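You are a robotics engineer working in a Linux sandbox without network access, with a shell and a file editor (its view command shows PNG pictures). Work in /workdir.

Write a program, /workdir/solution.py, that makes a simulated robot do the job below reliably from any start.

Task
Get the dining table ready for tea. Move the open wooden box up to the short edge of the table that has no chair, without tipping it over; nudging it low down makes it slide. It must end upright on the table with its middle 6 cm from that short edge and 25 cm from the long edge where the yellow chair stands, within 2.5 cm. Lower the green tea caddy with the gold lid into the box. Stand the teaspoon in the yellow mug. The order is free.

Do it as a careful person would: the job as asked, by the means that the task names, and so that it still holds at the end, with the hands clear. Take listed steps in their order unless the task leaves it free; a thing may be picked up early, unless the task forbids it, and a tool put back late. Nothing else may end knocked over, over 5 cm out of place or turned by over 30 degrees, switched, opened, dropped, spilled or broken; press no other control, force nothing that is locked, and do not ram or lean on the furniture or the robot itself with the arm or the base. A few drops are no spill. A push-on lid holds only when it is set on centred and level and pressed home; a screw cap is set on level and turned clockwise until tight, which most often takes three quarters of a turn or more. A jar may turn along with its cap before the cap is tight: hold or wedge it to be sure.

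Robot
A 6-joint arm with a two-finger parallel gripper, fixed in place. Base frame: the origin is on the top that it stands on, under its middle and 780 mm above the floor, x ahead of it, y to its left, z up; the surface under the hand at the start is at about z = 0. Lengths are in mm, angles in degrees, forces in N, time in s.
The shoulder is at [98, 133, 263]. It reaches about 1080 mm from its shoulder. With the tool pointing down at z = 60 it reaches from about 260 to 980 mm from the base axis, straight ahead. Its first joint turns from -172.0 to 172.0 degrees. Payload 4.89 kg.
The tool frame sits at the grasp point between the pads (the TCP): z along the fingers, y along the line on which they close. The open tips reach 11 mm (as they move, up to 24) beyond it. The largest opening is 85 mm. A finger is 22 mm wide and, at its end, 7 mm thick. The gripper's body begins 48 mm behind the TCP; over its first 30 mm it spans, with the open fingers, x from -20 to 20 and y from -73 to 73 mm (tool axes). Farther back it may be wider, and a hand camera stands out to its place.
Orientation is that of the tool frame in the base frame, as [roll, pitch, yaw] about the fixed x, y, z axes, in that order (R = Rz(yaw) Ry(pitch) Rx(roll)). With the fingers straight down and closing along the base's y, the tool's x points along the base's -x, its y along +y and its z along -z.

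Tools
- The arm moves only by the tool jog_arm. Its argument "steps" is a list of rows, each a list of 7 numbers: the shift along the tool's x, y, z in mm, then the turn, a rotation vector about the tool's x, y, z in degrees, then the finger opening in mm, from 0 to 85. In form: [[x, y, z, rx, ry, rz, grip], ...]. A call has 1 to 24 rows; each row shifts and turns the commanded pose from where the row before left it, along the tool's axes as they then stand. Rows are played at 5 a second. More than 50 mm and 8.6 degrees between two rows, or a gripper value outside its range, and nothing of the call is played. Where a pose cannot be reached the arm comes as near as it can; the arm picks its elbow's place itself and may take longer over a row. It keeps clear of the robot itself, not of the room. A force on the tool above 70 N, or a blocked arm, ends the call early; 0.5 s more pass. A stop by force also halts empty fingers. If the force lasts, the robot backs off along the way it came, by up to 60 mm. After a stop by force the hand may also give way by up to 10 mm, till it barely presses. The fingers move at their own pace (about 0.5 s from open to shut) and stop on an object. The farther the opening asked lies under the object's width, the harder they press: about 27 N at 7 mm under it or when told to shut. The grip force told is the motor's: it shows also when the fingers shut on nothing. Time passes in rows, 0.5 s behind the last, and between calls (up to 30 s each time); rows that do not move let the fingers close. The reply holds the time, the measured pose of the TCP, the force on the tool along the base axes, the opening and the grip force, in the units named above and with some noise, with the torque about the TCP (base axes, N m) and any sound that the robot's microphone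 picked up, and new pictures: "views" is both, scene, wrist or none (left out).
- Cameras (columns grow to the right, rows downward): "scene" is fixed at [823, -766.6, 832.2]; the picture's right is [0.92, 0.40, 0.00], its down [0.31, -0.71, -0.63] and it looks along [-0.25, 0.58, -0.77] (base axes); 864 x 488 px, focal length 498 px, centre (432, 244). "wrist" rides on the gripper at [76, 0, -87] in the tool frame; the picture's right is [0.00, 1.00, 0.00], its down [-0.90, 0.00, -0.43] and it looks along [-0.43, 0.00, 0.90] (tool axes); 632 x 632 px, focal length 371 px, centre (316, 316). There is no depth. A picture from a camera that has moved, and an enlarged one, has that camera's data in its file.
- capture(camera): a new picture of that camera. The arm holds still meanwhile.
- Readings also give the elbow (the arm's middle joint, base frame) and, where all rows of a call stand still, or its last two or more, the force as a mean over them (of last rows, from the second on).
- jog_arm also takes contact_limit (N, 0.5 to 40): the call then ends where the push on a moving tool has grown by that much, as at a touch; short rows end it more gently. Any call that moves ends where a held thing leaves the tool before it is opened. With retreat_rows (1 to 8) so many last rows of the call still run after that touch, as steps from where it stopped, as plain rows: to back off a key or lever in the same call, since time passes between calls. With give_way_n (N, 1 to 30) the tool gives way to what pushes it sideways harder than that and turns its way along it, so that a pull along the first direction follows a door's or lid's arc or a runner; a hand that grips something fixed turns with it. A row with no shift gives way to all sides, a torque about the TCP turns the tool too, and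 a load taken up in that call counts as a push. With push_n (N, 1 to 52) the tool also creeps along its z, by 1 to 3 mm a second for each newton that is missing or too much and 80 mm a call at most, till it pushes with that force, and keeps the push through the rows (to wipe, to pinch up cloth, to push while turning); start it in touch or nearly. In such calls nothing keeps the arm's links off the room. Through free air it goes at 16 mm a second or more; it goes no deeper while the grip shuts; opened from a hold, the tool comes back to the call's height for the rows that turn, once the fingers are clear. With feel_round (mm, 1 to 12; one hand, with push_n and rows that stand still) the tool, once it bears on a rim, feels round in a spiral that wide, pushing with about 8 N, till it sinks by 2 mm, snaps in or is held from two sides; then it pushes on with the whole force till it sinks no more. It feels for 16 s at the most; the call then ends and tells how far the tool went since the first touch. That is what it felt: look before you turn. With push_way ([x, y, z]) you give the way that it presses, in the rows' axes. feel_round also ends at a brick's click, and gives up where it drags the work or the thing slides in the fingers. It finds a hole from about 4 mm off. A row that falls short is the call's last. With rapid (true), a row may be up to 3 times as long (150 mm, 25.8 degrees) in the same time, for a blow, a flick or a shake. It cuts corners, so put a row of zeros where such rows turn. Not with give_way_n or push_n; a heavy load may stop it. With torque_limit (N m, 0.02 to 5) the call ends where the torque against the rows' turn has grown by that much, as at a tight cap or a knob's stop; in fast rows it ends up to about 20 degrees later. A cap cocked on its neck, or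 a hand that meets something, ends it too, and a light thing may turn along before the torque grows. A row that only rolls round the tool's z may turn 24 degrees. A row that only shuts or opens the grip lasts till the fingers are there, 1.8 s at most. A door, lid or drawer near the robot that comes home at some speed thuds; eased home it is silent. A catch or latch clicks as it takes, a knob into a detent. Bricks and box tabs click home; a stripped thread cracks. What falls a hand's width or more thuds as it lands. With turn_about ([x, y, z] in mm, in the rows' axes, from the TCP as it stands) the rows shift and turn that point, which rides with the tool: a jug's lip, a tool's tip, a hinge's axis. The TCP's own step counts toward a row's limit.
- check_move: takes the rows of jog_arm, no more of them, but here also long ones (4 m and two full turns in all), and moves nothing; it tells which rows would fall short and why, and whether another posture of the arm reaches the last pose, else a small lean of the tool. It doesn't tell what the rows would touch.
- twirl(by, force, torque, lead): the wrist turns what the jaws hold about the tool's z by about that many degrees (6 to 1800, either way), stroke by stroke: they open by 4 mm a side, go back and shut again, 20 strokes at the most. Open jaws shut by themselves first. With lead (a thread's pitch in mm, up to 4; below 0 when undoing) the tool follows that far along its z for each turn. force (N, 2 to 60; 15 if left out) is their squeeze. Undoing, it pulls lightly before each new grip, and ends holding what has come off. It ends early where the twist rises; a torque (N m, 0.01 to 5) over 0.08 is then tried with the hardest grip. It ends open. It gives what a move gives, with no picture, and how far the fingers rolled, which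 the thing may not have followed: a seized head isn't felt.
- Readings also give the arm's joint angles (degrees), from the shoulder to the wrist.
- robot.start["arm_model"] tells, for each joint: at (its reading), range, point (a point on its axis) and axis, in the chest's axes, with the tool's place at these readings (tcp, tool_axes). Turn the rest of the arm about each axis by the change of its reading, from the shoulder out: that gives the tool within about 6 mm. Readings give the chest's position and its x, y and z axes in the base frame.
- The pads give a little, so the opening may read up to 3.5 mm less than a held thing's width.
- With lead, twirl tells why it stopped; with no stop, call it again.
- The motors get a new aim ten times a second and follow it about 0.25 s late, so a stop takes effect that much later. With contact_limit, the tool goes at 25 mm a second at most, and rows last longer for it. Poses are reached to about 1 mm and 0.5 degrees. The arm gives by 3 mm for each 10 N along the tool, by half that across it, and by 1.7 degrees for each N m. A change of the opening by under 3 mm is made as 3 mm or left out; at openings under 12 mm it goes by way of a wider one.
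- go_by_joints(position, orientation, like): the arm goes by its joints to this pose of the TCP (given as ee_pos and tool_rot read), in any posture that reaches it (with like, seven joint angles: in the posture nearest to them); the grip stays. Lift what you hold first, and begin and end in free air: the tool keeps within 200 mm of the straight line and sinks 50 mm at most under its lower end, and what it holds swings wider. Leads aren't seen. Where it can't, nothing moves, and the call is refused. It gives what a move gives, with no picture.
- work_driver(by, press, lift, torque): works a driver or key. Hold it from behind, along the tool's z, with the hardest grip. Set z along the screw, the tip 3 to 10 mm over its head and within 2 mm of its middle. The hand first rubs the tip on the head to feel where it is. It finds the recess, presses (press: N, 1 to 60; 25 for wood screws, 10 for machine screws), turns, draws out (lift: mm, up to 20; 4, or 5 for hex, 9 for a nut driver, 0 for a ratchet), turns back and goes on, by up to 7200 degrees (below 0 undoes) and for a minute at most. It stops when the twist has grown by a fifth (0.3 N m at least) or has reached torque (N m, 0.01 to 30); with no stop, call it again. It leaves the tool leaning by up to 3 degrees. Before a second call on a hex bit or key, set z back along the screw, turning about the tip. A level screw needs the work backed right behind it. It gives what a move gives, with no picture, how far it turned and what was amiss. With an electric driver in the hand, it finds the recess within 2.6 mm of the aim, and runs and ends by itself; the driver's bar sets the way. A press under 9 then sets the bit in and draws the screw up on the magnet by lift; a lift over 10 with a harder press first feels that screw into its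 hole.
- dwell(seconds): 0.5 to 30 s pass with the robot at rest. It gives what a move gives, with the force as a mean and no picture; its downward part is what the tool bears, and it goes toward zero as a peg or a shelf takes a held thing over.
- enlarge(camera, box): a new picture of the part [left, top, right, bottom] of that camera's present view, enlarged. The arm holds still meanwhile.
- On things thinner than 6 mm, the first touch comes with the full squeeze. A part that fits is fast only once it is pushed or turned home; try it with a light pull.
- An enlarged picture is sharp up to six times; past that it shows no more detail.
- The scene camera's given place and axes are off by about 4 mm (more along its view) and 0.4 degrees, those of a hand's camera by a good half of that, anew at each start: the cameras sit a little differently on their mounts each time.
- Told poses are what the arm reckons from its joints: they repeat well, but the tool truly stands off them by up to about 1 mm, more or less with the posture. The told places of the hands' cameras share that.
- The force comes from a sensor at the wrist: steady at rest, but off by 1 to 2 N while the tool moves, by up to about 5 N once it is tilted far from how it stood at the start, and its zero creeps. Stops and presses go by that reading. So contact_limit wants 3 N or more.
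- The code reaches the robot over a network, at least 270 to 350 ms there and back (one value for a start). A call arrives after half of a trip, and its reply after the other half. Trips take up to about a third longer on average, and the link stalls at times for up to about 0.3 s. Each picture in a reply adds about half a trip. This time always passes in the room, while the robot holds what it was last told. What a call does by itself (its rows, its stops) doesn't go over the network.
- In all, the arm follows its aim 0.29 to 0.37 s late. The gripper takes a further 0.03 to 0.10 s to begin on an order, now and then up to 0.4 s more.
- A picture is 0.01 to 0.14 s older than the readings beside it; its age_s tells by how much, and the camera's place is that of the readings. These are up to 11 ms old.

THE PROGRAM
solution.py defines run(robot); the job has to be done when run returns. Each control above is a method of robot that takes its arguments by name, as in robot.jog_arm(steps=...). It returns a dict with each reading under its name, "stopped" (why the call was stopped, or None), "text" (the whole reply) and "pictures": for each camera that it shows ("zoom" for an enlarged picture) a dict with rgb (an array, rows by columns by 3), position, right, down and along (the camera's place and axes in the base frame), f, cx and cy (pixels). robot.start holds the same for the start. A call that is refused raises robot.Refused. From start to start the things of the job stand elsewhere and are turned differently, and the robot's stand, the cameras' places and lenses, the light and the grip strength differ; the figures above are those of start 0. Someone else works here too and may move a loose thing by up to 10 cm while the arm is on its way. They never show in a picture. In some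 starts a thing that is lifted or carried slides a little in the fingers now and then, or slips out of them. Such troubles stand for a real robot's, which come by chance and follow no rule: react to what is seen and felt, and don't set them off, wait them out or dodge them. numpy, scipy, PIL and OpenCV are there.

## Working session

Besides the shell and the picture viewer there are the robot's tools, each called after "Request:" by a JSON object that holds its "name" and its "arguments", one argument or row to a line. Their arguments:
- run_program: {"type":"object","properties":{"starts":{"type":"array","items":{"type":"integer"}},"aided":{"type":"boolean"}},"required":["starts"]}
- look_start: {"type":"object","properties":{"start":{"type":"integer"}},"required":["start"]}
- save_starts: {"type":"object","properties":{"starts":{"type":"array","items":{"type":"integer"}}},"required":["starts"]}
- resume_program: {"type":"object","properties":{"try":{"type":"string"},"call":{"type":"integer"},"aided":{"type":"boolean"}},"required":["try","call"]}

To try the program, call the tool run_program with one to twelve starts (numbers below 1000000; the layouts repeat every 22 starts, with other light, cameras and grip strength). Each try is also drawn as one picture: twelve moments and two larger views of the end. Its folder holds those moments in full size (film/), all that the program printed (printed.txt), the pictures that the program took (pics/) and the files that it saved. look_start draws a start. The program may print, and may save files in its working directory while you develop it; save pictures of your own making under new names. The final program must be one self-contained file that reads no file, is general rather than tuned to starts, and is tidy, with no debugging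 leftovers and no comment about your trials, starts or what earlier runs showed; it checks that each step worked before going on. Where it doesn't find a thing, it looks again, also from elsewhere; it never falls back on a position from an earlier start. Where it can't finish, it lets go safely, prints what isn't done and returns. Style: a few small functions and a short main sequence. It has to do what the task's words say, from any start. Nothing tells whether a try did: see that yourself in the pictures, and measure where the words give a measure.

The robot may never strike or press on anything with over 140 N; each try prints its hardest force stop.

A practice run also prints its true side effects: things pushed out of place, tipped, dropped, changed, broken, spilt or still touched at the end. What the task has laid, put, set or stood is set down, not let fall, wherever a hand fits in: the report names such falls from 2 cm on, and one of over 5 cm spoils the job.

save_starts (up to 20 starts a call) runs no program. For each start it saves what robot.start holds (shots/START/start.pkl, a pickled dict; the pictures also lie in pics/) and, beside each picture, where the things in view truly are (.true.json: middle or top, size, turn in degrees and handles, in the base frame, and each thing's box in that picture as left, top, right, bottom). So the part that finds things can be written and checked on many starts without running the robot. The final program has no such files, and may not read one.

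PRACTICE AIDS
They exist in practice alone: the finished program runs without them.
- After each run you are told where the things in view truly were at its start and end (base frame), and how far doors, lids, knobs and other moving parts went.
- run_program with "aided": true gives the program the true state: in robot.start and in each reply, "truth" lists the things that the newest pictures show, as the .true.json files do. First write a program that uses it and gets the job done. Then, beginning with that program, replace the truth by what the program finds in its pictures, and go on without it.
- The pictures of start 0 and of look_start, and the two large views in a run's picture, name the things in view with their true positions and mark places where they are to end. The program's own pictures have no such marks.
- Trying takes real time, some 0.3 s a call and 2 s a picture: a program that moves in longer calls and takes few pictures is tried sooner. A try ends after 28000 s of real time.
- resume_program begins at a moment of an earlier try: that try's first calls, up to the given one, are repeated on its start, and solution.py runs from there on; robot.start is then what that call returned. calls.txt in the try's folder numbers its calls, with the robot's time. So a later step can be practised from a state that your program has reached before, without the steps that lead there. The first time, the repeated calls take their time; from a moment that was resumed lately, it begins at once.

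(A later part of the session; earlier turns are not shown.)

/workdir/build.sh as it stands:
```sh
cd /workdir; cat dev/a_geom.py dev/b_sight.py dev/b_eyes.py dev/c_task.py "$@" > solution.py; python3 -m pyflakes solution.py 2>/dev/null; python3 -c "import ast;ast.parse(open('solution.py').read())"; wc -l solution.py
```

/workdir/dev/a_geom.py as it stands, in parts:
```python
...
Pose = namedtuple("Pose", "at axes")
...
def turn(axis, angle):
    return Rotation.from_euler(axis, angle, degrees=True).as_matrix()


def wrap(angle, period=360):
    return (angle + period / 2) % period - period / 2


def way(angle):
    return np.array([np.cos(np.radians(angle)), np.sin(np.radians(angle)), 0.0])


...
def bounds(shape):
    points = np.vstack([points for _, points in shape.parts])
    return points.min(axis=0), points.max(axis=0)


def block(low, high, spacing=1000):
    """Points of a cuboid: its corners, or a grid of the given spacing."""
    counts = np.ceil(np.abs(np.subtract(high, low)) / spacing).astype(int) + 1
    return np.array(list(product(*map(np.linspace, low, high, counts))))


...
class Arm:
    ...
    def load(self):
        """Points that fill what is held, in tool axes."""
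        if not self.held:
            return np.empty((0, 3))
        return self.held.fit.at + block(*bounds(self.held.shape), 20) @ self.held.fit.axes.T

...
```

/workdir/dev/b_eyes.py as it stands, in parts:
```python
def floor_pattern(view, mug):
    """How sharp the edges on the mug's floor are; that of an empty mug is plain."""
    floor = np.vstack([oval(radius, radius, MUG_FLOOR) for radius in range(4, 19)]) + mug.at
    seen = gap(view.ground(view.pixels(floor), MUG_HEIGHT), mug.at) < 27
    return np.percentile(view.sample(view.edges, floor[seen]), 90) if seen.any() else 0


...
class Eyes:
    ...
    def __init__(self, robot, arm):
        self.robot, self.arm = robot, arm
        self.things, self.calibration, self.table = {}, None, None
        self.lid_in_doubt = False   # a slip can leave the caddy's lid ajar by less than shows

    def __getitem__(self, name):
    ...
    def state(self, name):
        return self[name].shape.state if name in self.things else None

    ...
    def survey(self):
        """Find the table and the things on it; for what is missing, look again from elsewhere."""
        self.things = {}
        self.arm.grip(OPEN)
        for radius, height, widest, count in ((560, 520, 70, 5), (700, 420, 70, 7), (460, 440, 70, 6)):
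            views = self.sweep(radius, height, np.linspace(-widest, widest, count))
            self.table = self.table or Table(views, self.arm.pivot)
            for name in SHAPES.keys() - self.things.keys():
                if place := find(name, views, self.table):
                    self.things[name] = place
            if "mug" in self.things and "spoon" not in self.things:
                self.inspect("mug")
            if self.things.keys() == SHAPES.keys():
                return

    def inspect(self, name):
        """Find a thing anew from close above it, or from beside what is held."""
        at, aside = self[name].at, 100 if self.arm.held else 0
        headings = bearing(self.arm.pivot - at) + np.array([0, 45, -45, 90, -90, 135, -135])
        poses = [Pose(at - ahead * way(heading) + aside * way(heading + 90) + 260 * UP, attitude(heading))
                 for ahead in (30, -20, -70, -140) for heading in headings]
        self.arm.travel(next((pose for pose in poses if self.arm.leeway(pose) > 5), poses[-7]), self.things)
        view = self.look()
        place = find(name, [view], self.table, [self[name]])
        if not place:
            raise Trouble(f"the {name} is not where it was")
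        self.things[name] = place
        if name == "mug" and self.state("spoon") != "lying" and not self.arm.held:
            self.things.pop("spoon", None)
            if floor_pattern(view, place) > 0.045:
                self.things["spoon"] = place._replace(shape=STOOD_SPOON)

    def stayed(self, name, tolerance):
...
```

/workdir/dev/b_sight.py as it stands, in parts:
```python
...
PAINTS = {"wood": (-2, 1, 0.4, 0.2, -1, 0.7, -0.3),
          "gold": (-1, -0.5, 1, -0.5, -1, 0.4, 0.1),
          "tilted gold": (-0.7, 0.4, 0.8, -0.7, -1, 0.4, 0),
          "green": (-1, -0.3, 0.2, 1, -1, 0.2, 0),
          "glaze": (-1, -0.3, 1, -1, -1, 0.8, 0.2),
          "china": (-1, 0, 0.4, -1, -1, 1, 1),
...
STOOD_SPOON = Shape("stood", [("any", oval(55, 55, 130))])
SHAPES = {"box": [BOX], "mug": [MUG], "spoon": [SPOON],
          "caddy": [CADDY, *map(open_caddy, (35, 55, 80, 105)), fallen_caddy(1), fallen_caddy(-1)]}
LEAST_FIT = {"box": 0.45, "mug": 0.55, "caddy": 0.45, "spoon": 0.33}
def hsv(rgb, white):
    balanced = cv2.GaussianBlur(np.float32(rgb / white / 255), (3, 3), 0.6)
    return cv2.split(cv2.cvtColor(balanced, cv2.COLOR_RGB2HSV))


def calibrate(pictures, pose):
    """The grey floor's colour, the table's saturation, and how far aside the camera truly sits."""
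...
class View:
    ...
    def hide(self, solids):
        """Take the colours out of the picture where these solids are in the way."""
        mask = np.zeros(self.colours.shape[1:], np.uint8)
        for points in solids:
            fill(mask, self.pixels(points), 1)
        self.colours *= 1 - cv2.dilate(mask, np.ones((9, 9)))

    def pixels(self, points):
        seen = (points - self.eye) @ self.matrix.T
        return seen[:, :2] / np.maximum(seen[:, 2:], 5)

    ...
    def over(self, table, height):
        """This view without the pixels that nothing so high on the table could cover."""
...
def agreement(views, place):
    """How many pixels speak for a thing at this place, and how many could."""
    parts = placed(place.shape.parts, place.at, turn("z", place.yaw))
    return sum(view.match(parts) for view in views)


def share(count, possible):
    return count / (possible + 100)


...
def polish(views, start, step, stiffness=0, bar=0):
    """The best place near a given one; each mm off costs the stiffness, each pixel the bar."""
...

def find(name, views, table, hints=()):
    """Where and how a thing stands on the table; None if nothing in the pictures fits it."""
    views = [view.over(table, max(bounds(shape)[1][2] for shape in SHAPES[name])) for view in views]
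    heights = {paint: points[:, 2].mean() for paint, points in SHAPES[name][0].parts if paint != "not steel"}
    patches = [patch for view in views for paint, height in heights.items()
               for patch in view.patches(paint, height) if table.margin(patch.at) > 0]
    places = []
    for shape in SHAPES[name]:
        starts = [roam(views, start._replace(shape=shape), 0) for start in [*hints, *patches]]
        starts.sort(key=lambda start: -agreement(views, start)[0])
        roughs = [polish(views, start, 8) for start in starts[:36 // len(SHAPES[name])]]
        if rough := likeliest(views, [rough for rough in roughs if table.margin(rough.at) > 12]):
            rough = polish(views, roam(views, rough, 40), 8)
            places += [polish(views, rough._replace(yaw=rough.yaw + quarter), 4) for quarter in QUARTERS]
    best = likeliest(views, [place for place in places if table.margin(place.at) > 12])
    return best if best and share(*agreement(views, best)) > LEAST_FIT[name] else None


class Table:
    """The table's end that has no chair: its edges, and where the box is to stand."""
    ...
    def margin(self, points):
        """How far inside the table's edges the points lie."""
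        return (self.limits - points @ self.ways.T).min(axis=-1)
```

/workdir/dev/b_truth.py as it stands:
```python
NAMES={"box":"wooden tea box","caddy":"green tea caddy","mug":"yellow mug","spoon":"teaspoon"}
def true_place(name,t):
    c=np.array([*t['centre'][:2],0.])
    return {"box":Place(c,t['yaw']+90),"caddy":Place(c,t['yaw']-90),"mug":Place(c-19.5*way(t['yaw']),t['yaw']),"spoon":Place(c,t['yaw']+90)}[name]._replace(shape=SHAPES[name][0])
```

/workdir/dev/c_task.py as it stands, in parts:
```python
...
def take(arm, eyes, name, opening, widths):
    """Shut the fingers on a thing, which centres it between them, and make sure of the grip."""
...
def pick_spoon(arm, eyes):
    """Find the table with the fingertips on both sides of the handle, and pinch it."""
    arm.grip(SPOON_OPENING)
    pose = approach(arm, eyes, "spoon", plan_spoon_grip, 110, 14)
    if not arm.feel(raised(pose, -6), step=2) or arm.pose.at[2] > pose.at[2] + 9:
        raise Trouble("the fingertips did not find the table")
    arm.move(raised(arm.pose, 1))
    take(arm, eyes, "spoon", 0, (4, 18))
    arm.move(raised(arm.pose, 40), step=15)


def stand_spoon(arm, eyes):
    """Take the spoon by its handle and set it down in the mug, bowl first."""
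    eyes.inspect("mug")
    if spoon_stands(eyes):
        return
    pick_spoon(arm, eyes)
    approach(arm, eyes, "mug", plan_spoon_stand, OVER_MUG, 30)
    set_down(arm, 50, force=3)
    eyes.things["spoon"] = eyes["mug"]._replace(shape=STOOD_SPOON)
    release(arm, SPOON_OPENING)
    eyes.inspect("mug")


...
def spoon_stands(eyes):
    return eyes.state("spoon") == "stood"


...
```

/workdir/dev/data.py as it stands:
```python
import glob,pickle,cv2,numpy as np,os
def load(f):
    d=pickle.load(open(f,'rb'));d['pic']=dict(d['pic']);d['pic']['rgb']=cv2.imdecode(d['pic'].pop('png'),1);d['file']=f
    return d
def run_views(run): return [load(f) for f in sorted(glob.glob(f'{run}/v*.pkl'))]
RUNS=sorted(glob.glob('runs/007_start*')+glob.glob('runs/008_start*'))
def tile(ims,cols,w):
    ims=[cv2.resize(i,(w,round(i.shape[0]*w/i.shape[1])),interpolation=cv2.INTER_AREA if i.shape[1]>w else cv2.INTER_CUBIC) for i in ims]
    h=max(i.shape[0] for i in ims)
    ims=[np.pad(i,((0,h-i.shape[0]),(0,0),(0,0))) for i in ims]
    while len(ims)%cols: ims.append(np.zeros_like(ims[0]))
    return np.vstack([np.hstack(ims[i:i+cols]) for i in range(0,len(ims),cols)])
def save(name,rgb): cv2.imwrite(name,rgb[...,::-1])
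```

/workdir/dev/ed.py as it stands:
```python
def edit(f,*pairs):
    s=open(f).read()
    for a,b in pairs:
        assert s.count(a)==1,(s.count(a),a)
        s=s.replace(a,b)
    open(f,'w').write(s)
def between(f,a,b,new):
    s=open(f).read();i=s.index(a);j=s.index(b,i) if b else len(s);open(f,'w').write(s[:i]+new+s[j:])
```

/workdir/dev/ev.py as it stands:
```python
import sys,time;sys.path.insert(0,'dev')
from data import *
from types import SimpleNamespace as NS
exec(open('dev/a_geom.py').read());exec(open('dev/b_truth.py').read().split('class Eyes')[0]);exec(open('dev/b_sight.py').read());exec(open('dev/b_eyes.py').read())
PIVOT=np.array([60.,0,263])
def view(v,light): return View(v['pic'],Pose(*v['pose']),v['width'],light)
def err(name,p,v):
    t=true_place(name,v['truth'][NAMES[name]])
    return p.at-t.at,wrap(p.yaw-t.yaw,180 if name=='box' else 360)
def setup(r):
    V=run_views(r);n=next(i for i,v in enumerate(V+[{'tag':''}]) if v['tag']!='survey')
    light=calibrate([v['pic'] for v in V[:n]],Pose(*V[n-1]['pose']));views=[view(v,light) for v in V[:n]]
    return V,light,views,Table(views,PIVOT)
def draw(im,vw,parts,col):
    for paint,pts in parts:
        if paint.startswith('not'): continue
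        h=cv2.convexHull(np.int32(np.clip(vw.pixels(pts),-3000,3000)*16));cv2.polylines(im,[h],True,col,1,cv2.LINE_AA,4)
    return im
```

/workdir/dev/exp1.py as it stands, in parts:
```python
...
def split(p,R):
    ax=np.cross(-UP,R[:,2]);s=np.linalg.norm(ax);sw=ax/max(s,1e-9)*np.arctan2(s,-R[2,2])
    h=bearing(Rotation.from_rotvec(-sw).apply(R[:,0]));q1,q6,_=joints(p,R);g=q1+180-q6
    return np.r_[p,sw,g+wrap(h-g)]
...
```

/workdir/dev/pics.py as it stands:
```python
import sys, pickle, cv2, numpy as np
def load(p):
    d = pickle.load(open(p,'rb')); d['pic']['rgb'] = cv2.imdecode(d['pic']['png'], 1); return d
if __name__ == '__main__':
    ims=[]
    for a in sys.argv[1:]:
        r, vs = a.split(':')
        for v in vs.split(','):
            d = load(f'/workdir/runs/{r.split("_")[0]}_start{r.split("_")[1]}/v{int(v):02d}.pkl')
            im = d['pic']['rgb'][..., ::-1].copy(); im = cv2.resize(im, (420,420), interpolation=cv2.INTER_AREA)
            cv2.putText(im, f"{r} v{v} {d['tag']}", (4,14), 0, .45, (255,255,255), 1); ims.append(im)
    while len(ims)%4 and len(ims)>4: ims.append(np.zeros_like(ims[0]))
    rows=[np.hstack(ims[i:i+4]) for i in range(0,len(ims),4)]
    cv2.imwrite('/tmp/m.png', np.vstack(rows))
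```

```bash
cd /workdir && python3 - <<'EOF'
exec(open('dev/ed.py').read())
edit('dev/b_eyes.py',('''        self.lid_in_doubt = False   # a slip can leave the caddy's lid ajar by less than shows
''','''        self.spoon_was_taken = False    # from then on it may be in the mug
        self.lid_in_doubt = False       # a slip can leave the caddy's lid ajar by less than shows
'''),
('''            if "mug" in self.things and "spoon" not in self.things:
''','''            if "mug" in self.things and self.spoon_was_taken:
'''),
('''        if name == "mug" and self.state("spoon") != "lying" and not self.arm.held:
            self.things.pop("spoon", None)
            if floor_pattern(view, place) > 0.045:
                self.things["spoon"] = place._replace(shape=STOOD_SPOON)
''','''        if name == "mug" and self.spoon_was_taken and not self.arm.held:
            if floor_pattern(view, place) > 0.042:
                self.things["spoon"] = place._replace(shape=STOOD_SPOON)
            elif self.state("spoon") == "stood":
                del self.things["spoon"]
'''))
edit('dev/c_task.py',('''    take(arm, eyes, "spoon", 0, (4, 18))
''','''    take(arm, eyes, "spoon", 0, (4, 18))
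    eyes.spoon_was_taken = True
'''),('''    eyes.inspect("mug")
    if spoon_stands(eyes):
        return
    pick_spoon''','''    eyes.inspect("mug")
    if spoon_stands(eyes):
        return
    pick_spoon'''))
edit('dev/b_sight.py',('def find(name, views, table, hints=()):','def find(name, whole_views, table, hints=()):'),
('for shape in SHAPES[name])) for view in views]','for shape in SHAPES[name])) for view in whole_views]'),
('''    return best if best and share(*agreement(views, best)) > LEAST_FIT[name] else None
''','''    if best and min(share(*agreement(seen, best)) for seen in (views, whole_views)) > LEAST_FIT[name]:
        return best
    return None
'''))
EOF
for n in box mug caddy spoon; do echo -n "$n: "; grep -h "find $n \[" runs/02[1-8]*/log.txt | awk '{print $NF}' | sort -n | head -12 | tr '\n' ' '; echo; done; sh build.sh dev/z_log.py; grep -B2 "find spoon \[.* 0\.\(4.\|5\|5[0-3]\)$" runs/02[1-8]*/log.txt | grep "find spoon" | cut -c1-100
```

```text
box: 0.54 0.56 0.58 0.61 0.63 0.64 0.64 0.64 0.64 0.64 0.64 0.64 
mug: 0.66 0.66 0.67 0.71 0.72 0.72 0.73 0.73 0.73 0.74 0.75 0.75 
caddy: 0.53 0.54 0.54 0.55 0.55 0.56 0.57 0.57 0.58 0.58 0.59 0.6 
spoon: 0.15 0.47 0.47 0.49 0.5 0.5 0.5 0.51 0.51 0.53 0.53 0.53 
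1048 solution.py
runs/025_start0/log.txt:    find spoon [ 837.1 -366.2] -107.5 lying 0.49
runs/025_start0/log.txt:    find spoon [ 838.2 -366.4] -107.0 lying 0.53
runs/026_start47/log.txt:    find spoon [ 586.  -273.5] 23.9 lying 0.5
runs/026_start48/log.txt:    find spoon [ 883.5 -324. ] -23.3 lying 0.51
runs/028_start50/log.txt:    find spoon [381.3  35.3] -82.1 lying 0.47
runs/028_start50/log.txt:    find spoon [ 851.2 -327.2] -46.3 lying 0.53
runs/028_start54/log.txt:    find spoon [ 705.2 -273.2] -166.1 lying 0.5
runs/028_start56/log.txt:    find spoon [ 927.1 -165. ] -11.5 lying 0.51
runs/028_start59/log.txt:    find spoon [ 860.6 -305.2] 42.2 lying 0.53
runs/028_start59/log.txt:    find spoon [ 858.  -312.3] 40.7 lying 0.5
runs/028_start59/log.txt:    find spoon [ 857.7 -312.2] 42.0 lying 0.47
```

```bash
cd /workdir && cat > /tmp/t.py <<'EOF'
exec(open('dev/ev.py').read())
import sys
LEAST_FIT['spoon']=-9
rs=sorted(glob.glob('runs/02[168]_*'))[int(sys.argv[1])::2]
for r in rs:
    if not glob.glob(r+'/v05.pkl'): continue
    V=[load(f'{r}/v{i:02d}.pkl') for i in range(1,6)]
    light=calibrate([v['pic'] for v in V],Pose(*V[4]['pose']));views=[view(v,light) for v in V];table=Table(views,PIVOT)
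    m=lambda p:agreement([w.over(table,11) for w in views],p)
    p=find('spoon',views,table); a=m(p)
    for w in views: w.hide([p.at+block((-85,-35,0),(85,35,0))@turn('z',p.yaw).T])
    q=find('spoon',views,table); b=m(q)
    print(r[9:],f"{a[0]:.0f} {share(*a):.2f} | {b[0]:.0f} {share(*b):.2f} {share(*agreement(views,q)):.2f} {(q.at-table.goal.at)[:2].round()} ratio {b[0]/a[0]:.2f}",flush=True)
EOF
(python3 /tmp/t.py 0 & python3 /tmp/t.py 1; wait) | sort -k12 -t' ' | awk '{print $NF, $0}' | sort -n | tail -9 | cut -d' ' -f2-
```

```text
start43 971 0.72 | 183 0.28 0.28 [-457. 1355.] ratio 0.19
start42 812 0.70 | 158 0.05 0.05 [-130.  273.] ratio 0.20
start56 539 0.50 | 133 0.07 0.07 [105.  94.] ratio 0.25
start44 852 0.73 | 227 0.18 0.17 [-50. -24.] ratio 0.27
start52 657 0.63 | 180 0.08 0.08 [ 54. 171.] ratio 0.27
start48 579 0.62 | 189 0.10 0.10 [-30. 113.] ratio 0.33
start49 1005 0.75 | 362 0.11 0.11 [-146.  165.] ratio 0.36
start40 757 0.56 | 293 0.21 0.21 [-129.  -17.] ratio 0.39
start47 1168 0.48 | 544 0.34 0.34 [-146.   13.] ratio 0.47Traceback (most recent call last):
  File "/tmp/t.py", line 12, in <module>
    q=find('spoon',views,table); b=m(q)
                                   ~^^^
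  File "/tmp/t.py", line 9, in <lambda>
    m=lambda p:agreement([w.over(table,11) for w in views],p)
               ~~~~~~~~~^^^^^^^^^^^^^^^^^^^^^^^^^^^^^^^^^^^^^
  File "<string>", line 167, in agreement
AttributeError: 'NoneType' object has no attribute 'shape'
```

Request:
{"name": "run_program", "arguments": {
  "starts": [59,50,63,64,65,66,67,68,69,70,71,72],
  "aided": true
}}

```text
start 59: the program ran to its end; ended at 1036 s after 450 calls; force stops 0; side effects: none; picture: runs/029_start59/film.png
truly, at the start (base frame, mm): wooden tea box middle [539.0, -153.0, 43.0], turned -45.0 degrees; dining table top [329.0, 110.0, 0.0], turned -46.0 degrees; green tea caddy middle [292.0, -472.0, 48.0], turned -76.0 degrees; teaspoon middle [853.0, -306.0, 6.0], turned -49.0 degrees; yellow mug middle [848.0, -27.0, 46.0], turned -45.0 degrees; coaster middle [298.0, 90.0, 4.0], turned -45.0 degrees
truly, at the end (base frame, mm): wooden tea box middle [607.0, -520.0, 43.0], turned -47.0 degrees; dining table top [329.0, 110.0, 0.0], turned -46.0 degrees; green tea caddy middle [610.0, -516.0, 54.0], turned 43.0 degrees; teaspoon middle [703.0, -401.0, 4.0], turned -139.0 degrees; yellow mug middle [848.0, -27.0, 46.0], turned -45.0 degrees
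truly, parts that move: green tea caddy lid turns from 0 (shut) to 110 (open) degrees: -0 at the start, -0 to 0.1 on the way, -0 at the end
Trouble: the spoon slipped out of the fingers.
Trouble: the spoon slipped out of the fingers.
Trouble: the spoon is nowhere to be seen.
Trouble: there is no room to pinch the spoon.
Trouble: there is no room to pinch the spoon.
Not done: stand the teaspoon in the mug

start 50: the program ran to its end; ended at 219 s after 91 calls; force stops 0; side effects: none; picture: runs/029_start50/film.png
truly, at the start (base frame, mm): wooden tea box middle [493.0, -579.0, 43.0], turned -45.0 degrees; dining table top [364.0, 4.0, 0.0], turned -46.0 degrees; green tea caddy middle [311.0, -589.0, 48.0], turned 150.0 degrees; teaspoon middle [729.0, -425.0, 6.0], turned 94.0 degrees; yellow mug middle [883.0, -133.0, 46.0], turned -45.0 degrees; green tea caddy lid middle [311.0, -588.0, 100.0], turned to -0.0 degrees (shut 0.0, open 110.0)
truly, at the end (base frame, mm): wooden tea box middle [639.0, -618.0, 43.0], turned -47.0 degrees; dining table top [364.0, 4.0, 0.0], turned -46.0 degrees; green tea caddy middle [635.0, -618.0, 54.0], turned -137.0 degrees; teaspoon middle [885.0, -122.0, 65.0], turned 124.0 degrees; yellow mug middle [883.0, -133.0, 46.0], turned -45.0 degrees
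truly, parts that move: green tea caddy lid turns from 0 (shut) to 110 (open) degrees: -0 at the start, -0 to 0.1 on the way, -0 at the end
The table is ready for tea.

start 63: the program ran to its end; ended at 210 s after 91 calls; force stops 0; side effects: none; picture: runs/029_start63/film.png
truly, at the start (base frame, mm): wooden tea box middle [582.0, -532.0, 43.0], turned -45.0 degrees; dining table top [293.0, 4.0, 0.0], turned -46.0 degrees; green tea caddy middle [480.0, -453.0, 48.0], turned 53.0 degrees; teaspoon middle [567.0, -343.0, 6.0], turned 115.0 degrees; yellow mug middle [812.0, -133.0, 46.0], turned -45.0 degrees; green tea caddy lid middle [481.0, -453.0, 100.0], turned to -0.0 degrees (shut 0.0, open 110.0)
truly, at the end (base frame, mm): wooden tea box middle [574.0, -624.0, 43.0], turned -46.0 degrees; dining table top [293.0, 4.0, 0.0], turned -46.0 degrees; green tea caddy middle [572.0, -624.0, 54.0], turned 44.0 degrees; teaspoon middle [813.0, -122.0, 62.0], turned 81.0 degrees; yellow mug middle [812.0, -133.0, 46.0], turned -45.0 degrees
truly, parts that move: green tea caddy lid turns from 0 (shut) to 110 (open) degrees: -0 at the start, -0 to 0.2 on the way, -0 at the end
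The table is ready for tea.

start 64: the program ran to its end; ended at 233 s after 92 calls; force stops 0; side effects: none; picture: runs/029_start64/film.png
truly, at the start (base frame, mm): wooden tea box middle [517.0, -257.0, 43.0], turned -45.0 degrees; dining table top [329.0, 39.0, 0.0], turned -47.0 degrees; green tea caddy middle [395.0, -663.0, 48.0], turned -132.0 degrees; teaspoon middle [827.0, -304.0, 6.0], turned -6.0 degrees; yellow mug middle [848.0, -98.0, 46.0], turned -45.0 degrees; green tea caddy lid middle [394.0, -663.0, 100.0], turned to -0.0 degrees (shut 0.0, open 110.0)
truly, at the end (base frame, mm): wooden tea box middle [606.0, -583.0, 43.0], turned -47.0 degrees; dining table top [329.0, 39.0, 0.0], turned -47.0 degrees; green tea caddy middle [607.0, -581.0, 54.0], turned -136.0 degrees; teaspoon middle [852.0, -85.0, 64.0], turned 84.0 degrees; yellow mug middle [848.0, -98.0, 46.0], turned -45.0 degrees
truly, parts that move: green tea caddy lid turns from 0 (shut) to 110 (open) degrees: -0 at the start, -0 to 0.1 on the way, -0 at the end
The table is ready for tea.

start 65: the program ran to its end; ended at 1287 s after 551 calls; force stops 0; side effects: none; picture: runs/029_start65/film.png
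truly, at the start (base frame, mm): wooden tea box middle [857.0, -435.0, 43.0], turned -45.0 degrees; dining table top [399.0, 39.0, 0.0], turned -46.0 degrees; green tea caddy middle [362.0, -570.0, 48.0], turned -121.0 degrees; teaspoon middle [762.0, -260.0, 6.0], turned 101.0 degrees; yellow mug middle [918.0, -98.0, 46.0], turned -45.0 degrees; green tea caddy lid middle [361.0, -570.0, 100.0], turned to -0.0 degrees (shut 0.0, open 110.0)
truly, at the end (base frame, mm): wooden tea box middle [681.0, -584.0, 43.0], turned -47.0 degrees; dining table top [399.0, 39.0, 0.0], turned -46.0 degrees; green tea caddy middle [690.0, -589.0, 54.0], turned -138.0 degrees; teaspoon middle [921.0, -83.0, 65.0], turned 43.0 degrees; yellow mug middle [918.0, -98.0, 46.0], turned -45.0 degrees
truly, parts that move: green tea caddy lid turns from 0 (shut) to 110 (open) degrees: -0 at the start, -0 to 5.9 on the way, -0 at the end
Trouble: the spoon slipped out of the fingers.
Trouble: there is no room to lower the caddy into the box.
Trouble: there is no room to push the box.
Trouble: the spoon slipped out of the fingers.
Trouble: there is no room to lower the caddy into the box.
Trouble: there is no room to push the box.
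Trouble: the spoon slipped out of the fingers.
Trouble: there is no room to lower the caddy into the box.
Trouble: there is no room to push the box.
Trouble: there is no room to lower the caddy into the box.
The table is ready for tea.

start 66: the program ran to its end; ended at 216 s after 92 calls; force stops 0; side effects: none; picture: runs/029_start66/film.png
truly, at the start (base frame, mm): wooden tea box middle [589.0, -522.0, 43.0], turned -45.0 degrees; dining table top [329.0, 39.0, 0.0], turned -46.0 degrees; green tea caddy middle [473.0, -334.0, 48.0], turned 128.0 degrees; teaspoon middle [839.0, -362.0, 6.0], turned 162.0 degrees; yellow mug middle [848.0, -98.0, 46.0], turned -45.0 degrees; green tea caddy lid middle [474.0, -334.0, 100.0], turned to -0.0 degrees (shut 0.0, open 110.0)
truly, at the end (base frame, mm): wooden tea box middle [610.0, -585.0, 43.0], turned -47.0 degrees; dining table top [329.0, 39.0, 0.0], turned -46.0 degrees; green tea caddy middle [612.0, -583.0, 54.0], turned -136.0 degrees; teaspoon middle [856.0, -85.0, 66.0], turned 84.0 degrees; yellow mug middle [848.0, -98.0, 46.0], turned -45.0 degrees
truly, parts that move: green tea caddy lid turns from 0 (shut) to 110 (open) degrees: -0 at the start, -0 to 0.2 on the way, -0 at the end
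The table is ready for tea.

start 67: the program ran to its end; ended at 365 s after 153 calls; force stops 0; side effects: none; picture: runs/029_start67/film.png
truly, at the start (base frame, mm): wooden tea box middle [589.0, -498.0, 43.0], turned -45.0 degrees; dining table top [258.0, 39.0, 0.0], turned -46.0 degrees; green tea caddy middle [308.0, -474.0, 48.0], turned 19.0 degrees; teaspoon middle [506.0, -343.0, 6.0], turned 75.0 degrees; yellow mug middle [777.0, -98.0, 46.0], turned -45.0 degrees; green tea caddy lid middle [308.0, -475.0, 100.0], turned to -0.0 degrees (shut 0.0, open 110.0)
truly, at the end (base frame, mm): wooden tea box middle [535.0, -585.0, 43.0], turned -46.0 degrees; dining table top [258.0, 39.0, 0.0], turned -46.0 degrees; green tea caddy middle [534.0, -586.0, 54.0], turned -136.0 degrees; teaspoon middle [786.0, -86.0, 67.0], turned 82.0 degrees; yellow mug middle [777.0, -98.0, 46.0], turned -45.0 degrees
truly, parts that move: green tea caddy lid turns from 0 (shut) to 110 (open) degrees: -0 at the start, -0 to 0.1 on the way, -0 at the end
Trouble: the caddy slipped out of the fingers.
The table is ready for tea.

start 68: the program ran to its end; ended at 211 s after 92 calls; force stops 0; side effects: none; picture: runs/029_start68/film.png
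truly, at the start (base frame, mm): wooden tea box middle [625.0, -469.0, 43.0], turned -45.0 degrees; green tea caddy middle [385.0, -479.0, 48.0], turned -128.0 degrees; teaspoon middle [782.0, -314.0, 6.0], turned -173.0 degrees; yellow mug middle [812.0, -62.0, 46.0], turned -45.0 degrees; green tea caddy lid middle [384.0, -479.0, 100.0], turned to -0.0 degrees (shut 0.0, open 110.0)
truly, at the end (base frame, mm): wooden tea box middle [570.0, -548.0, 43.0], turned -47.0 degrees; green tea caddy middle [574.0, -548.0, 54.0], turned -137.0 degrees; teaspoon middle [816.0, -50.0, 65.0], turned 69.0 degrees; yellow mug middle [812.0, -62.0, 46.0], turned -45.0 degrees
truly, parts that move: green tea caddy lid turns from 0 (shut) to 110 (open) degrees: -0 at the start, -0 to 0.6 on the way, -0 at the end
The table is ready for tea.

start 69: the program ran to its end; ended at 561 s after 233 calls; force stops 0; side effects: none; picture: runs/029_start69/film.png
truly, at the start (base frame, mm): wooden tea box middle [460.0, -544.0, 43.0], turned -45.0 degrees; dining table top [293.0, 74.0, 0.0], turned -47.0 degrees; green tea caddy middle [301.0, -496.0, 48.0], turned -10.0 degrees; teaspoon middle [589.0, -274.0, 6.0], turned -66.0 degrees; yellow mug middle [812.0, -63.0, 46.0], turned -45.0 degrees; green tea caddy lid middle [301.0, -497.0, 100.0], turned to -0.0 degrees (shut 0.0, open 110.0)
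truly, at the end (base frame, mm): wooden tea box middle [575.0, -558.0, 43.0], turned -46.0 degrees; green tea caddy middle [571.0, -555.0, 54.0], turned 44.0 degrees; teaspoon middle [818.0, -50.0, 65.0], turned 80.0 degrees; yellow mug middle [812.0, -63.0, 46.0], turned -45.0 degrees
truly, parts that move: green tea caddy lid turns from 0 (shut) to 110 (open) degrees: -0 at the start, -0 to 0.2 on the way, -0 at the end
Trouble: the mug is not where it was.
Trouble: the mug is not where it was.
Trouble: the mug is not where it was.
Trouble: the mug is not where it was.
Trouble: the mug is not where it was.
Trouble: the mug is not where it was.
Trouble: the mug is not where it was.
Trouble: the mug is not where it was.
Trouble: the mug is not where it was.
Trouble: the mug is not where it was.
Trouble: the mug is not where it was.
Trouble: the mug is not where it was.
Trouble: the mug is not where it was.
Trouble: the mug is not where it was.
Trouble: the mug is not where it was.
Not done: stand the teaspoon in the mug

start 70: the program ran to its end; ended at 1606 s after 782 calls; force stops 0; side effects: none; picture: runs/029_start70/film.png
truly, at the start (base frame, mm): wooden tea box middle [619.0, -409.0, 43.0], turned -45.0 degrees; dining table top [329.0, 39.0, 0.0], turned -46.0 degrees; green tea caddy middle [360.0, -572.0, 48.0], turned -145.0 degrees; teaspoon middle [883.0, -324.0, 6.0], turned -114.0 degrees; yellow mug middle [848.0, -98.0, 46.0], turned -45.0 degrees; green tea caddy lid middle [360.0, -571.0, 100.0], turned to -0.0 degrees (shut 0.0, open 110.0); coaster middle [298.0, 19.0, 4.0], turned -45.0 degrees
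truly, at the end (base frame, mm): wooden tea box middle [605.0, -582.0, 43.0], turned -46.0 degrees; dining table top [329.0, 39.0, 0.0], turned -46.0 degrees; green tea caddy middle [424.0, -457.0, 41.0], turned -136.0 degrees; teaspoon middle [854.0, -88.0, 66.0], turned 79.0 degrees; yellow mug middle [848.0, -98.0, 46.0], turned -45.0 degrees
truly, parts that move: green tea caddy lid turns from 0 (shut) to 110 (open) degrees: -0 at the start, -0 to -0 on the way, 0 at the end
Trouble: the spoon is nowhere to be seen.
Trouble: the caddy slipped out of the fingers.
Trouble: the spoon is nowhere to be seen.
Trouble: the way to the caddy is blocked.
Trouble: the spoon is nowhere to be seen.
Trouble: the way to the caddy is blocked.
Trouble: the spoon is nowhere to be seen.
Trouble: the way to the caddy is blocked.
Trouble: the way to the caddy is blocked.
Not done: lower the caddy into the box

start 71: the program ran to its end; ended at 223 s after 91 calls; force stops 0; side effects: none; picture: runs/029_start71/film.png
truly, at the start (base frame, mm): wooden tea box middle [503.0, -295.0, 43.0], turned -45.0 degrees; dining table top [329.0, 110.0, 0.0], turned -47.0 degrees; green tea caddy middle [416.0, -566.0, 48.0], turned 75.0 degrees; teaspoon middle [762.0, -290.0, 6.0], turned 144.0 degrees; yellow mug middle [848.0, -27.0, 46.0], turned -45.0 degrees; green tea caddy lid middle [416.0, -566.0, 100.0], turned to -0.0 degrees (shut 0.0, open 110.0)
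truly, at the end (base frame, mm): wooden tea box middle [606.0, -517.0, 43.0], turned -47.0 degrees; dining table top [329.0, 110.0, 0.0], turned -47.0 degrees; green tea caddy middle [606.0, -513.0, 54.0], turned 43.0 degrees; teaspoon middle [850.0, -15.0, 63.0], turned 85.0 degrees; yellow mug middle [848.0, -27.0, 46.0], turned -45.0 degrees
truly, parts that move: green tea caddy lid turns from 0 (shut) to 110 (open) degrees: -0 at the start, -0 to 0.2 on the way, -0 at the end
The table is ready for tea.

start 72: the program ran to its end; ended at 570 s after 235 calls; force stops 0; side effects: none; picture: runs/029_start72/film.png
truly, at the start (base frame, mm): wooden tea box middle [493.0, -579.0, 43.0], turned -45.0 degrees; dining table top [364.0, 4.0, 0.0], turned -46.0 degrees; green tea caddy middle [311.0, -589.0, 48.0], turned 150.0 degrees; teaspoon middle [729.0, -425.0, 6.0], turned 94.0 degrees; yellow mug middle [883.0, -133.0, 46.0], turned -45.0 degrees; coaster middle [333.0, -16.0, 4.0], turned -45.0 degrees
truly, at the end (base frame, mm): wooden tea box middle [644.0, -624.0, 43.0], turned -45.0 degrees; dining table top [364.0, 4.0, 0.0], turned -46.0 degrees; green tea caddy middle [647.0, -623.0, 54.0], turned -135.0 degrees; teaspoon middle [891.0, -122.0, 67.0], turned 93.0 degrees; yellow mug middle [883.0, -133.0, 46.0], turned -45.0 degrees
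truly, parts that move: green tea caddy lid turns from 0 (shut) to 110 (open) degrees: -0 at the start, -0 to 0.6 on the way, -0 at the end
Trouble: the spoon slipped out of the fingers.
Trouble: there is no room to take the caddy.
Trouble: the spoon slipped out of the fingers.
Trouble: the caddy slipped out of the fingers.
The table is ready for tea.
```

```bash
cd /workdir && f() { cut -c1-160 runs/029_start$1/log.txt | grep -v "survey<survey [0-9]* \[[^]]*\] [0-9.]*$" | grep -v "$2"; }; f 69 "stayed\|find box\|find caddy" | sed -n 1,16p; echo; f 70 "find box\|find mug" | grep -v "^    stayed" | sed -n '1,4p;20,42p'; echo; f 59 "stayed\|find box\|find mug\|find caddy\|feel False\|inspect" | sed -n '8,30p'
```

```text
    find spoon [ 593.4 -277.1] 24.7 lying 0.47
    find mug [804.6 -49.5] -45.9 upright 0.6
== survey True
v06 inspect mug<stand_spoon 33 [836 -52 262] 85.2
    find mug [800.6 -49.7] -46.3 upright 0.65
    feel False left [-0.2  0.3 -0. ] F[-0.7, -1.1, 0.8] w32.4
    feel True left [-0.1 -0.3  6.4] F[-0.9, -1.0, 0.9] w32.4
    feel False left [ 0.3  0.1 -0.2] F[-0.6, -0.8, 0.3] w10.8
    feel True left [ 0.4 -0.1 21. ] F[-0.5, -0.9, 0.8] w10.8
v11 inspect mug<stand_spoon 85 [831 -56 260] 31.5 [teaspoon [818.0, -50.0, 65.0] y80.0 t64]
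    find mug None None
== stand_spoon False
== let_go True
    find spoon None None
    find mug [804.4 -50.2] -45.1 upright 0.58
v17 inspect mug<survey 126 [835 -51 260] 85.2

    find caddy [ 361.3 -575. ] 129.6 shut 0.69
    find spoon None None
    find spoon None None
    find spoon None None
v42 lower_caddy<lower_caddy 187 [ 361 -575  180] 75.5 [caddy [360.0, -572.0, 152.0] y-145.0 t0] [lid [359.0, -571.0, 205.0] yNone tNone]
   !! heard: thud [ 538. -483.  184.] [-180.   -0.  132.] [-57.  32.   0.  88. 120.  90.  -8.] aim [ 623. -410.  186.] [ 0.  0. -1.] [-0.71  0.7   0.  ]
== lower_caddy False
== let_go True
v43 survey<survey 199 [ 252 -526  521] 85.2 [caddy [424.0, -457.0, 41.0] y-136.0 t84]
    find caddy [ 421.8 -457.4] 132.1 fallen 0.74
    find spoon None None
v53 survey<survey 239 [ 541 -509  419] 85.2 [lid [387.0, -419.0, 45.0] yNone tNone]
    find spoon None None
    find spoon None None
== survey True
v61 inspect box<slide_box 274 [ 650 -424  261] 85.2
v62 stayed box<slide_box 279 [ 566 -348  143] 60.0
    feel False left [0.1 0.1 0.3] F[-0.2, -0.5, 1.1] w60.0
v63 stayed box<slide_box 287 [ 564 -353   33] 60.0
    feel False left [-0.1  0.4  0.5] F[-1.1, -0.1, 0.4] w60.0
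v64 inspect box<slide_box 298 [ 723 -513  260] 60.0 [box [700.0, -494.0, 43.0] y-46.0 t0]
v65 stayed box<slide_box 304 [ 798 -406  144] 60.0
    feel False left [-0.2  0.4  0.2] F[0.1, 0.1, -0.2] w60.0
v66 stayed box<slide_box 312 [ 794 -408   33] 60.0
    feel False left [-0.1 -0.4 -0.7] F[1.0, 1.2, 0.2] w60.0
v67 inspect box<slide_box 326 [ 626 -607  259] 60.0 [box [605.0, -582.0, 43.0] y-46.0 t0]
== slide_box True

    find spoon [ 747.9 -357. ] 86.8 lying 0.6
    floor_pattern 0.016
== survey True
v19 lower_caddy<lower_caddy 126 [ 284 -476  180] 75.2 [caddy [291.0, -474.0, 152.0] y-76.0 t0] [lid [291.0, -474.0, 205.0] yNone tNone]
    feel True left [ 0.3 -0.2  9.4] F[0.3, -0.2, 0.9] w75.2
== lower_caddy True
== slide_box True
    find spoon [ 748.2 -356.8] 86.8 lying 0.6
    floor_pattern 0.014
== survey True
    floor_pattern 0.016
    feel True left [-0.1  0.1  6.3] F[-0.5, -0.1, 0.4] w32.0
   !! heard: thud [ 742. -400.  156.] [-180.  -10.   86.] [-42.  51.   0.  58. 103.  82.  51.] aim [845. -11. 227.] [ 0.87 -0.01 -0.49] [-0.49  0.01 -0.87]
== stand_spoon False
== let_go True
v39 survey<survey 284 [ 251 -525  520] 85.3 [teaspoon [703.0, -401.0, 4.0] y-139.0 t175]
    find spoon None None
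    floor_pattern 0.015
    find spoon None None
    floor_pattern 0.014
    find spoon [241.9 139.1] 9.9 lying 0.34
    floor_pattern 0.019
== survey True
```

```bash
cd /workdir && python3 dev/pics.py 029_69:6,11 029_70:2,7 029_59:40,46 && grep -n "stayed caddy" -A2 runs/029_start70/log.txt | cut -c1-110 | sed -n 9,22p; grep "^v.*inspect caddy" runs/029_start70/log.txt | sed -n 2,3p; grep "^v.*stayed caddy" runs/029_start70/log.txt | sed -n 3,5p
```

```text
171-    stayed True [ 428.6 -462.6] 134.0 fallen
172-    feel False left [0.1 0.5 0.2] F[-1.2, -0.8, 0.4] w85.2
173:v108 stayed caddy<lower_caddy 511 [ 425 -458   63] 85.2
174-    stayed False [ 428.6 -462.6] 134.0 fallen
175-v109 inspect caddy<lower_caddy 516 [ 446 -486  260] 85.2
--
177:v110 stayed caddy<lower_caddy 521 [ 420 -454  128] 85.2
178-    stayed True [ 429.  -462.3] 134.0 fallen
179-    feel False left [ 0.1 -0.2 -1.2] F[-0.4, -1.3, 0.3] w85.2
180:v111 stayed caddy<lower_caddy 527 [ 426 -459   62] 85.2
181-    stayed False [ 429.  -462.3] 134.0 fallen
182-v112 inspect caddy<lower_caddy 532 [ 446 -486  260] 85.2
--
184:v113 stayed caddy<lower_caddy 536 [ 419 -453  128] 85.2
v106 inspect caddy<lower_caddy 501 [ 441 -481  260] 85.2
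v109 inspect caddy<lower_caddy 516 [ 446 -486  260] 85.2
v107 stayed caddy<lower_caddy 505 [ 420 -455  128] 85.2
v108 stayed caddy<lower_caddy 511 [ 425 -458   63] 85.2
v110 stayed caddy<lower_caddy 521 [ 420 -454  128] 85.2
```

View /tmp/m.png

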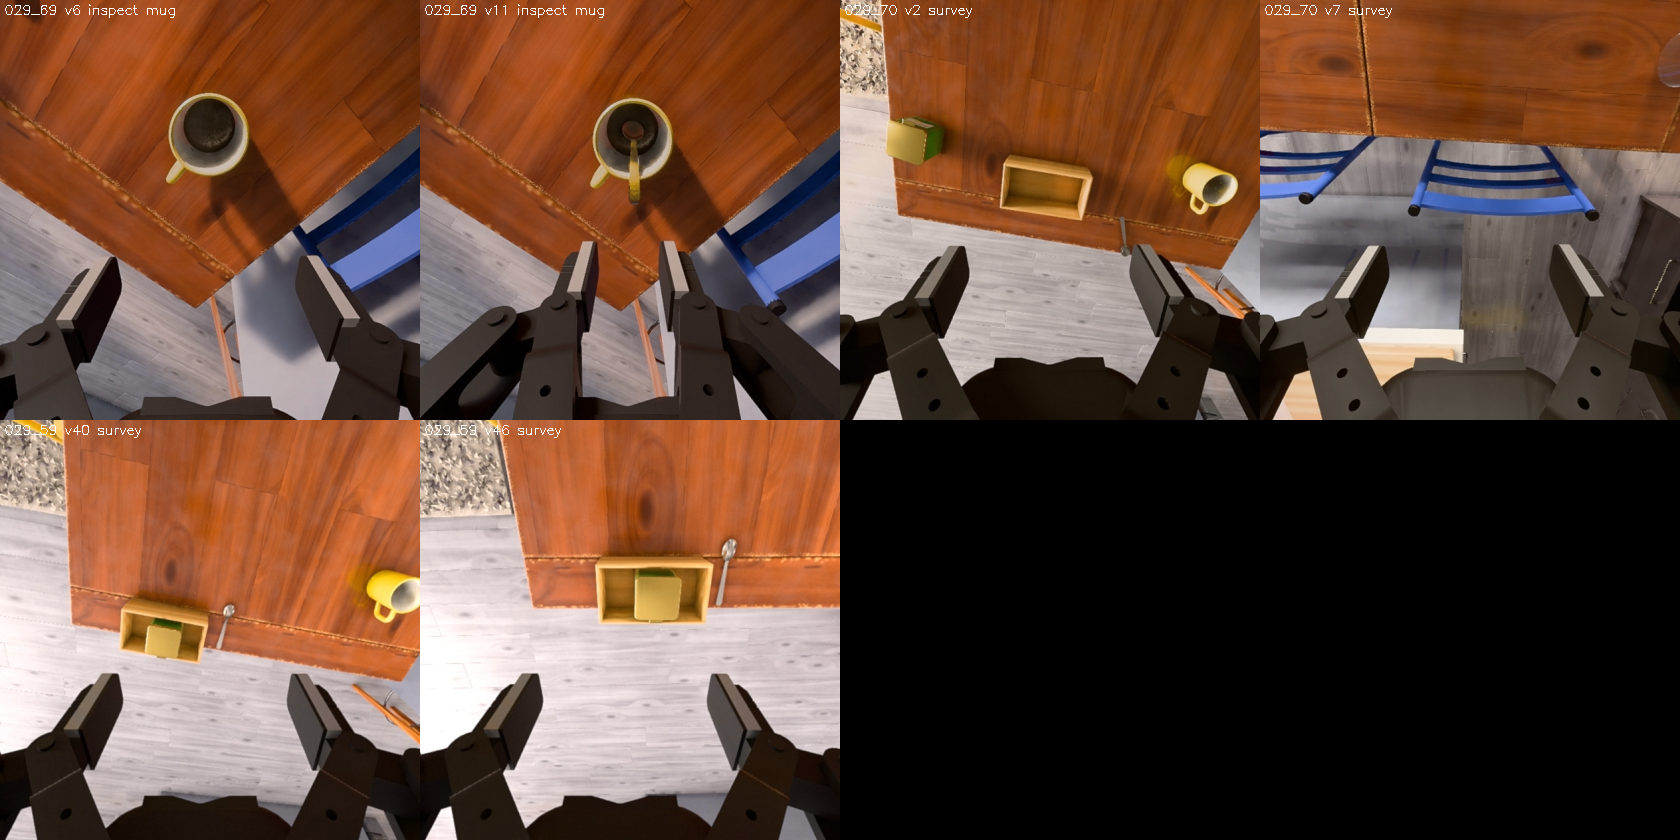

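```bash
cd /workdir && cat > /tmp/t.py <<'EOF'
exec(open('dev/ev.py').read())
for k in LEAST_FIT: LEAST_FIT[k]=-9
def go(r,name,idx):
    V=[load(f'runs/{r}/v{i:02d}.pkl') for i in range(1,6)]
    light=calibrate([v['pic'] for v in V],Pose(*V[4]['pose']));table=Table([view(v,light) for v in V],PIVOT)
    for ii in idx:
        W=[load(f'runs/{r}/v{i:02d}.pkl') for i in ii]; views=[view(v,light) for v in W]; mv=[w.over(table,max(bounds(s)[1][2] for s in SHAPES[name])) for w in views]
        p=find(name,views,table); t=true_place(name,W[-1]['truth'][NAMES[name]])._replace(shape=SHAPES[name][0]); t2=polish(mv,t,4)
        d=lambda p:f"{p.at[:2].round()} {wrap(p.yaw):.0f} m{table.margin(p.at):.0f} masked {agreement(mv,p).round()} {share(*agreement(mv,p)):.2f} whole {share(*agreement(views,p)):.2f}"
        print(r,ii[0],p and d(p),'| true',d(t2))
go('029_start70','spoon',[range(1,6),range(6,13),range(13,19)])
go('029_start59','spoon',[range(39,44),range(45,52)])
go('028_start59','spoon',[range(86,91)])
go('029_start69','mug',[[6],[11],[17],range(12,17)])
EOF
python3 /tmp/t.py; grep -n "thud\|^v39" runs/029_start59/log.txt | cut -c1-60; grep -n "^1[0-2][0-9] " runs/029_start59/calls.txt | sed -n 8,22p | tr '\n' ' '
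```

```text
029_start70 1 [ 885. -324.] -24 m52 masked [298. 799.] 0.33 whole 0.28 | true [ 885. -324.] -24 m52 masked [303. 810.] 0.33 whole 0.28
029_start70 6 [ 885. -325.] -24 m52 masked [ 500. 2031.] 0.23 whole 0.20 | true [ 883. -324.] -24 m53 masked [ 491. 2085.] 0.22 whole 0.18
029_start70 13 [291. -56.] 34 m395 masked [ 724. 1755.] 0.39 whole 0.39 | true [ 883. -320.] -24 m56 masked [425. 763.] 0.49 whole 0.45
029_start59 39 [133. 874.] 75 m16 masked [127. 274.] 0.34 whole 0.12 | true [ 711. -408.] -50 m68 masked [-452. 1933.] -0.22 whole -0.28
029_start59 45 [ 708. -402.] 131 m74 masked [ 969. 2776.] 0.34 whole 0.33 | true [ 710. -404.] -53 m71 masked [ -14. 2394.] -0.01 whole -0.03
028_start59 86 [133. 869.] 75 m18 masked [122. 290.] 0.31 whole 0.15 | true [863. -17.] 178 m191 masked [-603. 1889.] -0.30 whole -0.30
029_start69 6 [801. -50.] -45 m209 masked [ 7503. 11625.] 0.64 whole 0.64 | true [800. -50.] -45 m209 masked [ 7504. 11636.] 0.64 whole 0.64
029_start69 11 [801. -50.] -46 m209 masked [ 4985. 11553.] 0.43 whole 0.43 | true [801. -50.] -45 m209 masked [ 4978. 11533.] 0.43 whole 0.43
029_start69 17 [801. -50.] -45 m209 masked [ 4948. 11768.] 0.42 whole 0.42 | true [800. -50.] -45 m209 masked [ 4945. 11805.] 0.42 whole 0.42
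029_start69 12 [805. -51.] -45 m207 masked [5229. 9366.] 0.55 whole 0.55 | true [804. -50.] -45 m207 masked [5228. 9382.] 0.55 whole 0.55
19:   !! heard: thud [ 820. -322.  221.] [174. -29.  50.] [-
95:   !! heard: thud [ 742. -400.  156.] [-180.  -10.   86.]
98:v39 survey<survey 284 [ 251 -525  520] 85.3 [teaspoon [70
107:107 269.2 s jog_arm 108:108 271.0 s jog_arm 109:109 272.8 s jog_arm 110:110 274.6 s jog_arm 111:111 276.1 s jog_arm 112:112 277.7 s jog_arm 113:113 279.5 s jog_arm 114:114 284.1 s jog_arm 115:115 284.4 s capture 116:116 287.7 s jog_arm 117:117 288.0 s capture 118:118 291.3 s jog_arm 119:119 291.6 s capture 120:120 295.0 s jog_arm 121:121 295.3 s capture 
```

```bash
cd /workdir && cat > dev/crop.py <<'EOF'
exec(open('dev/ev.py').read())
rows=[[],[],[]]
for a in sys.argv[1:]:
    r,ii=a.split(':'); r=r.replace('_','_start')
    V=[load(f'runs/{r}/v{i:02d}.pkl') for i in range(1,6)]
    light=calibrate([v['pic'] for v in V],Pose(*V[4]['pose']))
    for i in ii.split(','):
        v=load(f'runs/{r}/v{int(i):02d}.pkl'); w=view(v,light); t=true_place('spoon',v['truth'][NAMES['spoon']])
        c=w.pixels(t.at[None])[0]; h=max(40,int(np.linalg.norm(np.diff(w.pixels(t.at+np.array([[-1],[1]])*80*way(t.yaw)),axis=0))/2))
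        cut=lambda im:cv2.resize(cv2.getRectSubPix(np.ascontiguousarray(im),(2*h,2*h),tuple(map(float,c))),(200,200),interpolation=cv2.INTER_CUBIC)
        rows[0].append(cut(v['pic']['rgb']))
        m=np.uint8(np.clip(128+127*np.tensordot(PAINTS['steel'],w.colours,1),0,255)); rows[1].append(cut(np.dstack([m]*3)))
        hue,sat,val=hsv(v['pic']['rgb'],light[0]); rows[2].append(cut(np.uint8(np.dstack([np.clip(sat/light[1]*200,0,255)]*3))))
save('/tmp/m.png',np.vstack([np.hstack(r) for r in rows]))
EOF
python3 dev/crop.py 029_70:2,3,9,10 029_59:40,46 029_69:2 026_47:2
```

```text
(no output)
```

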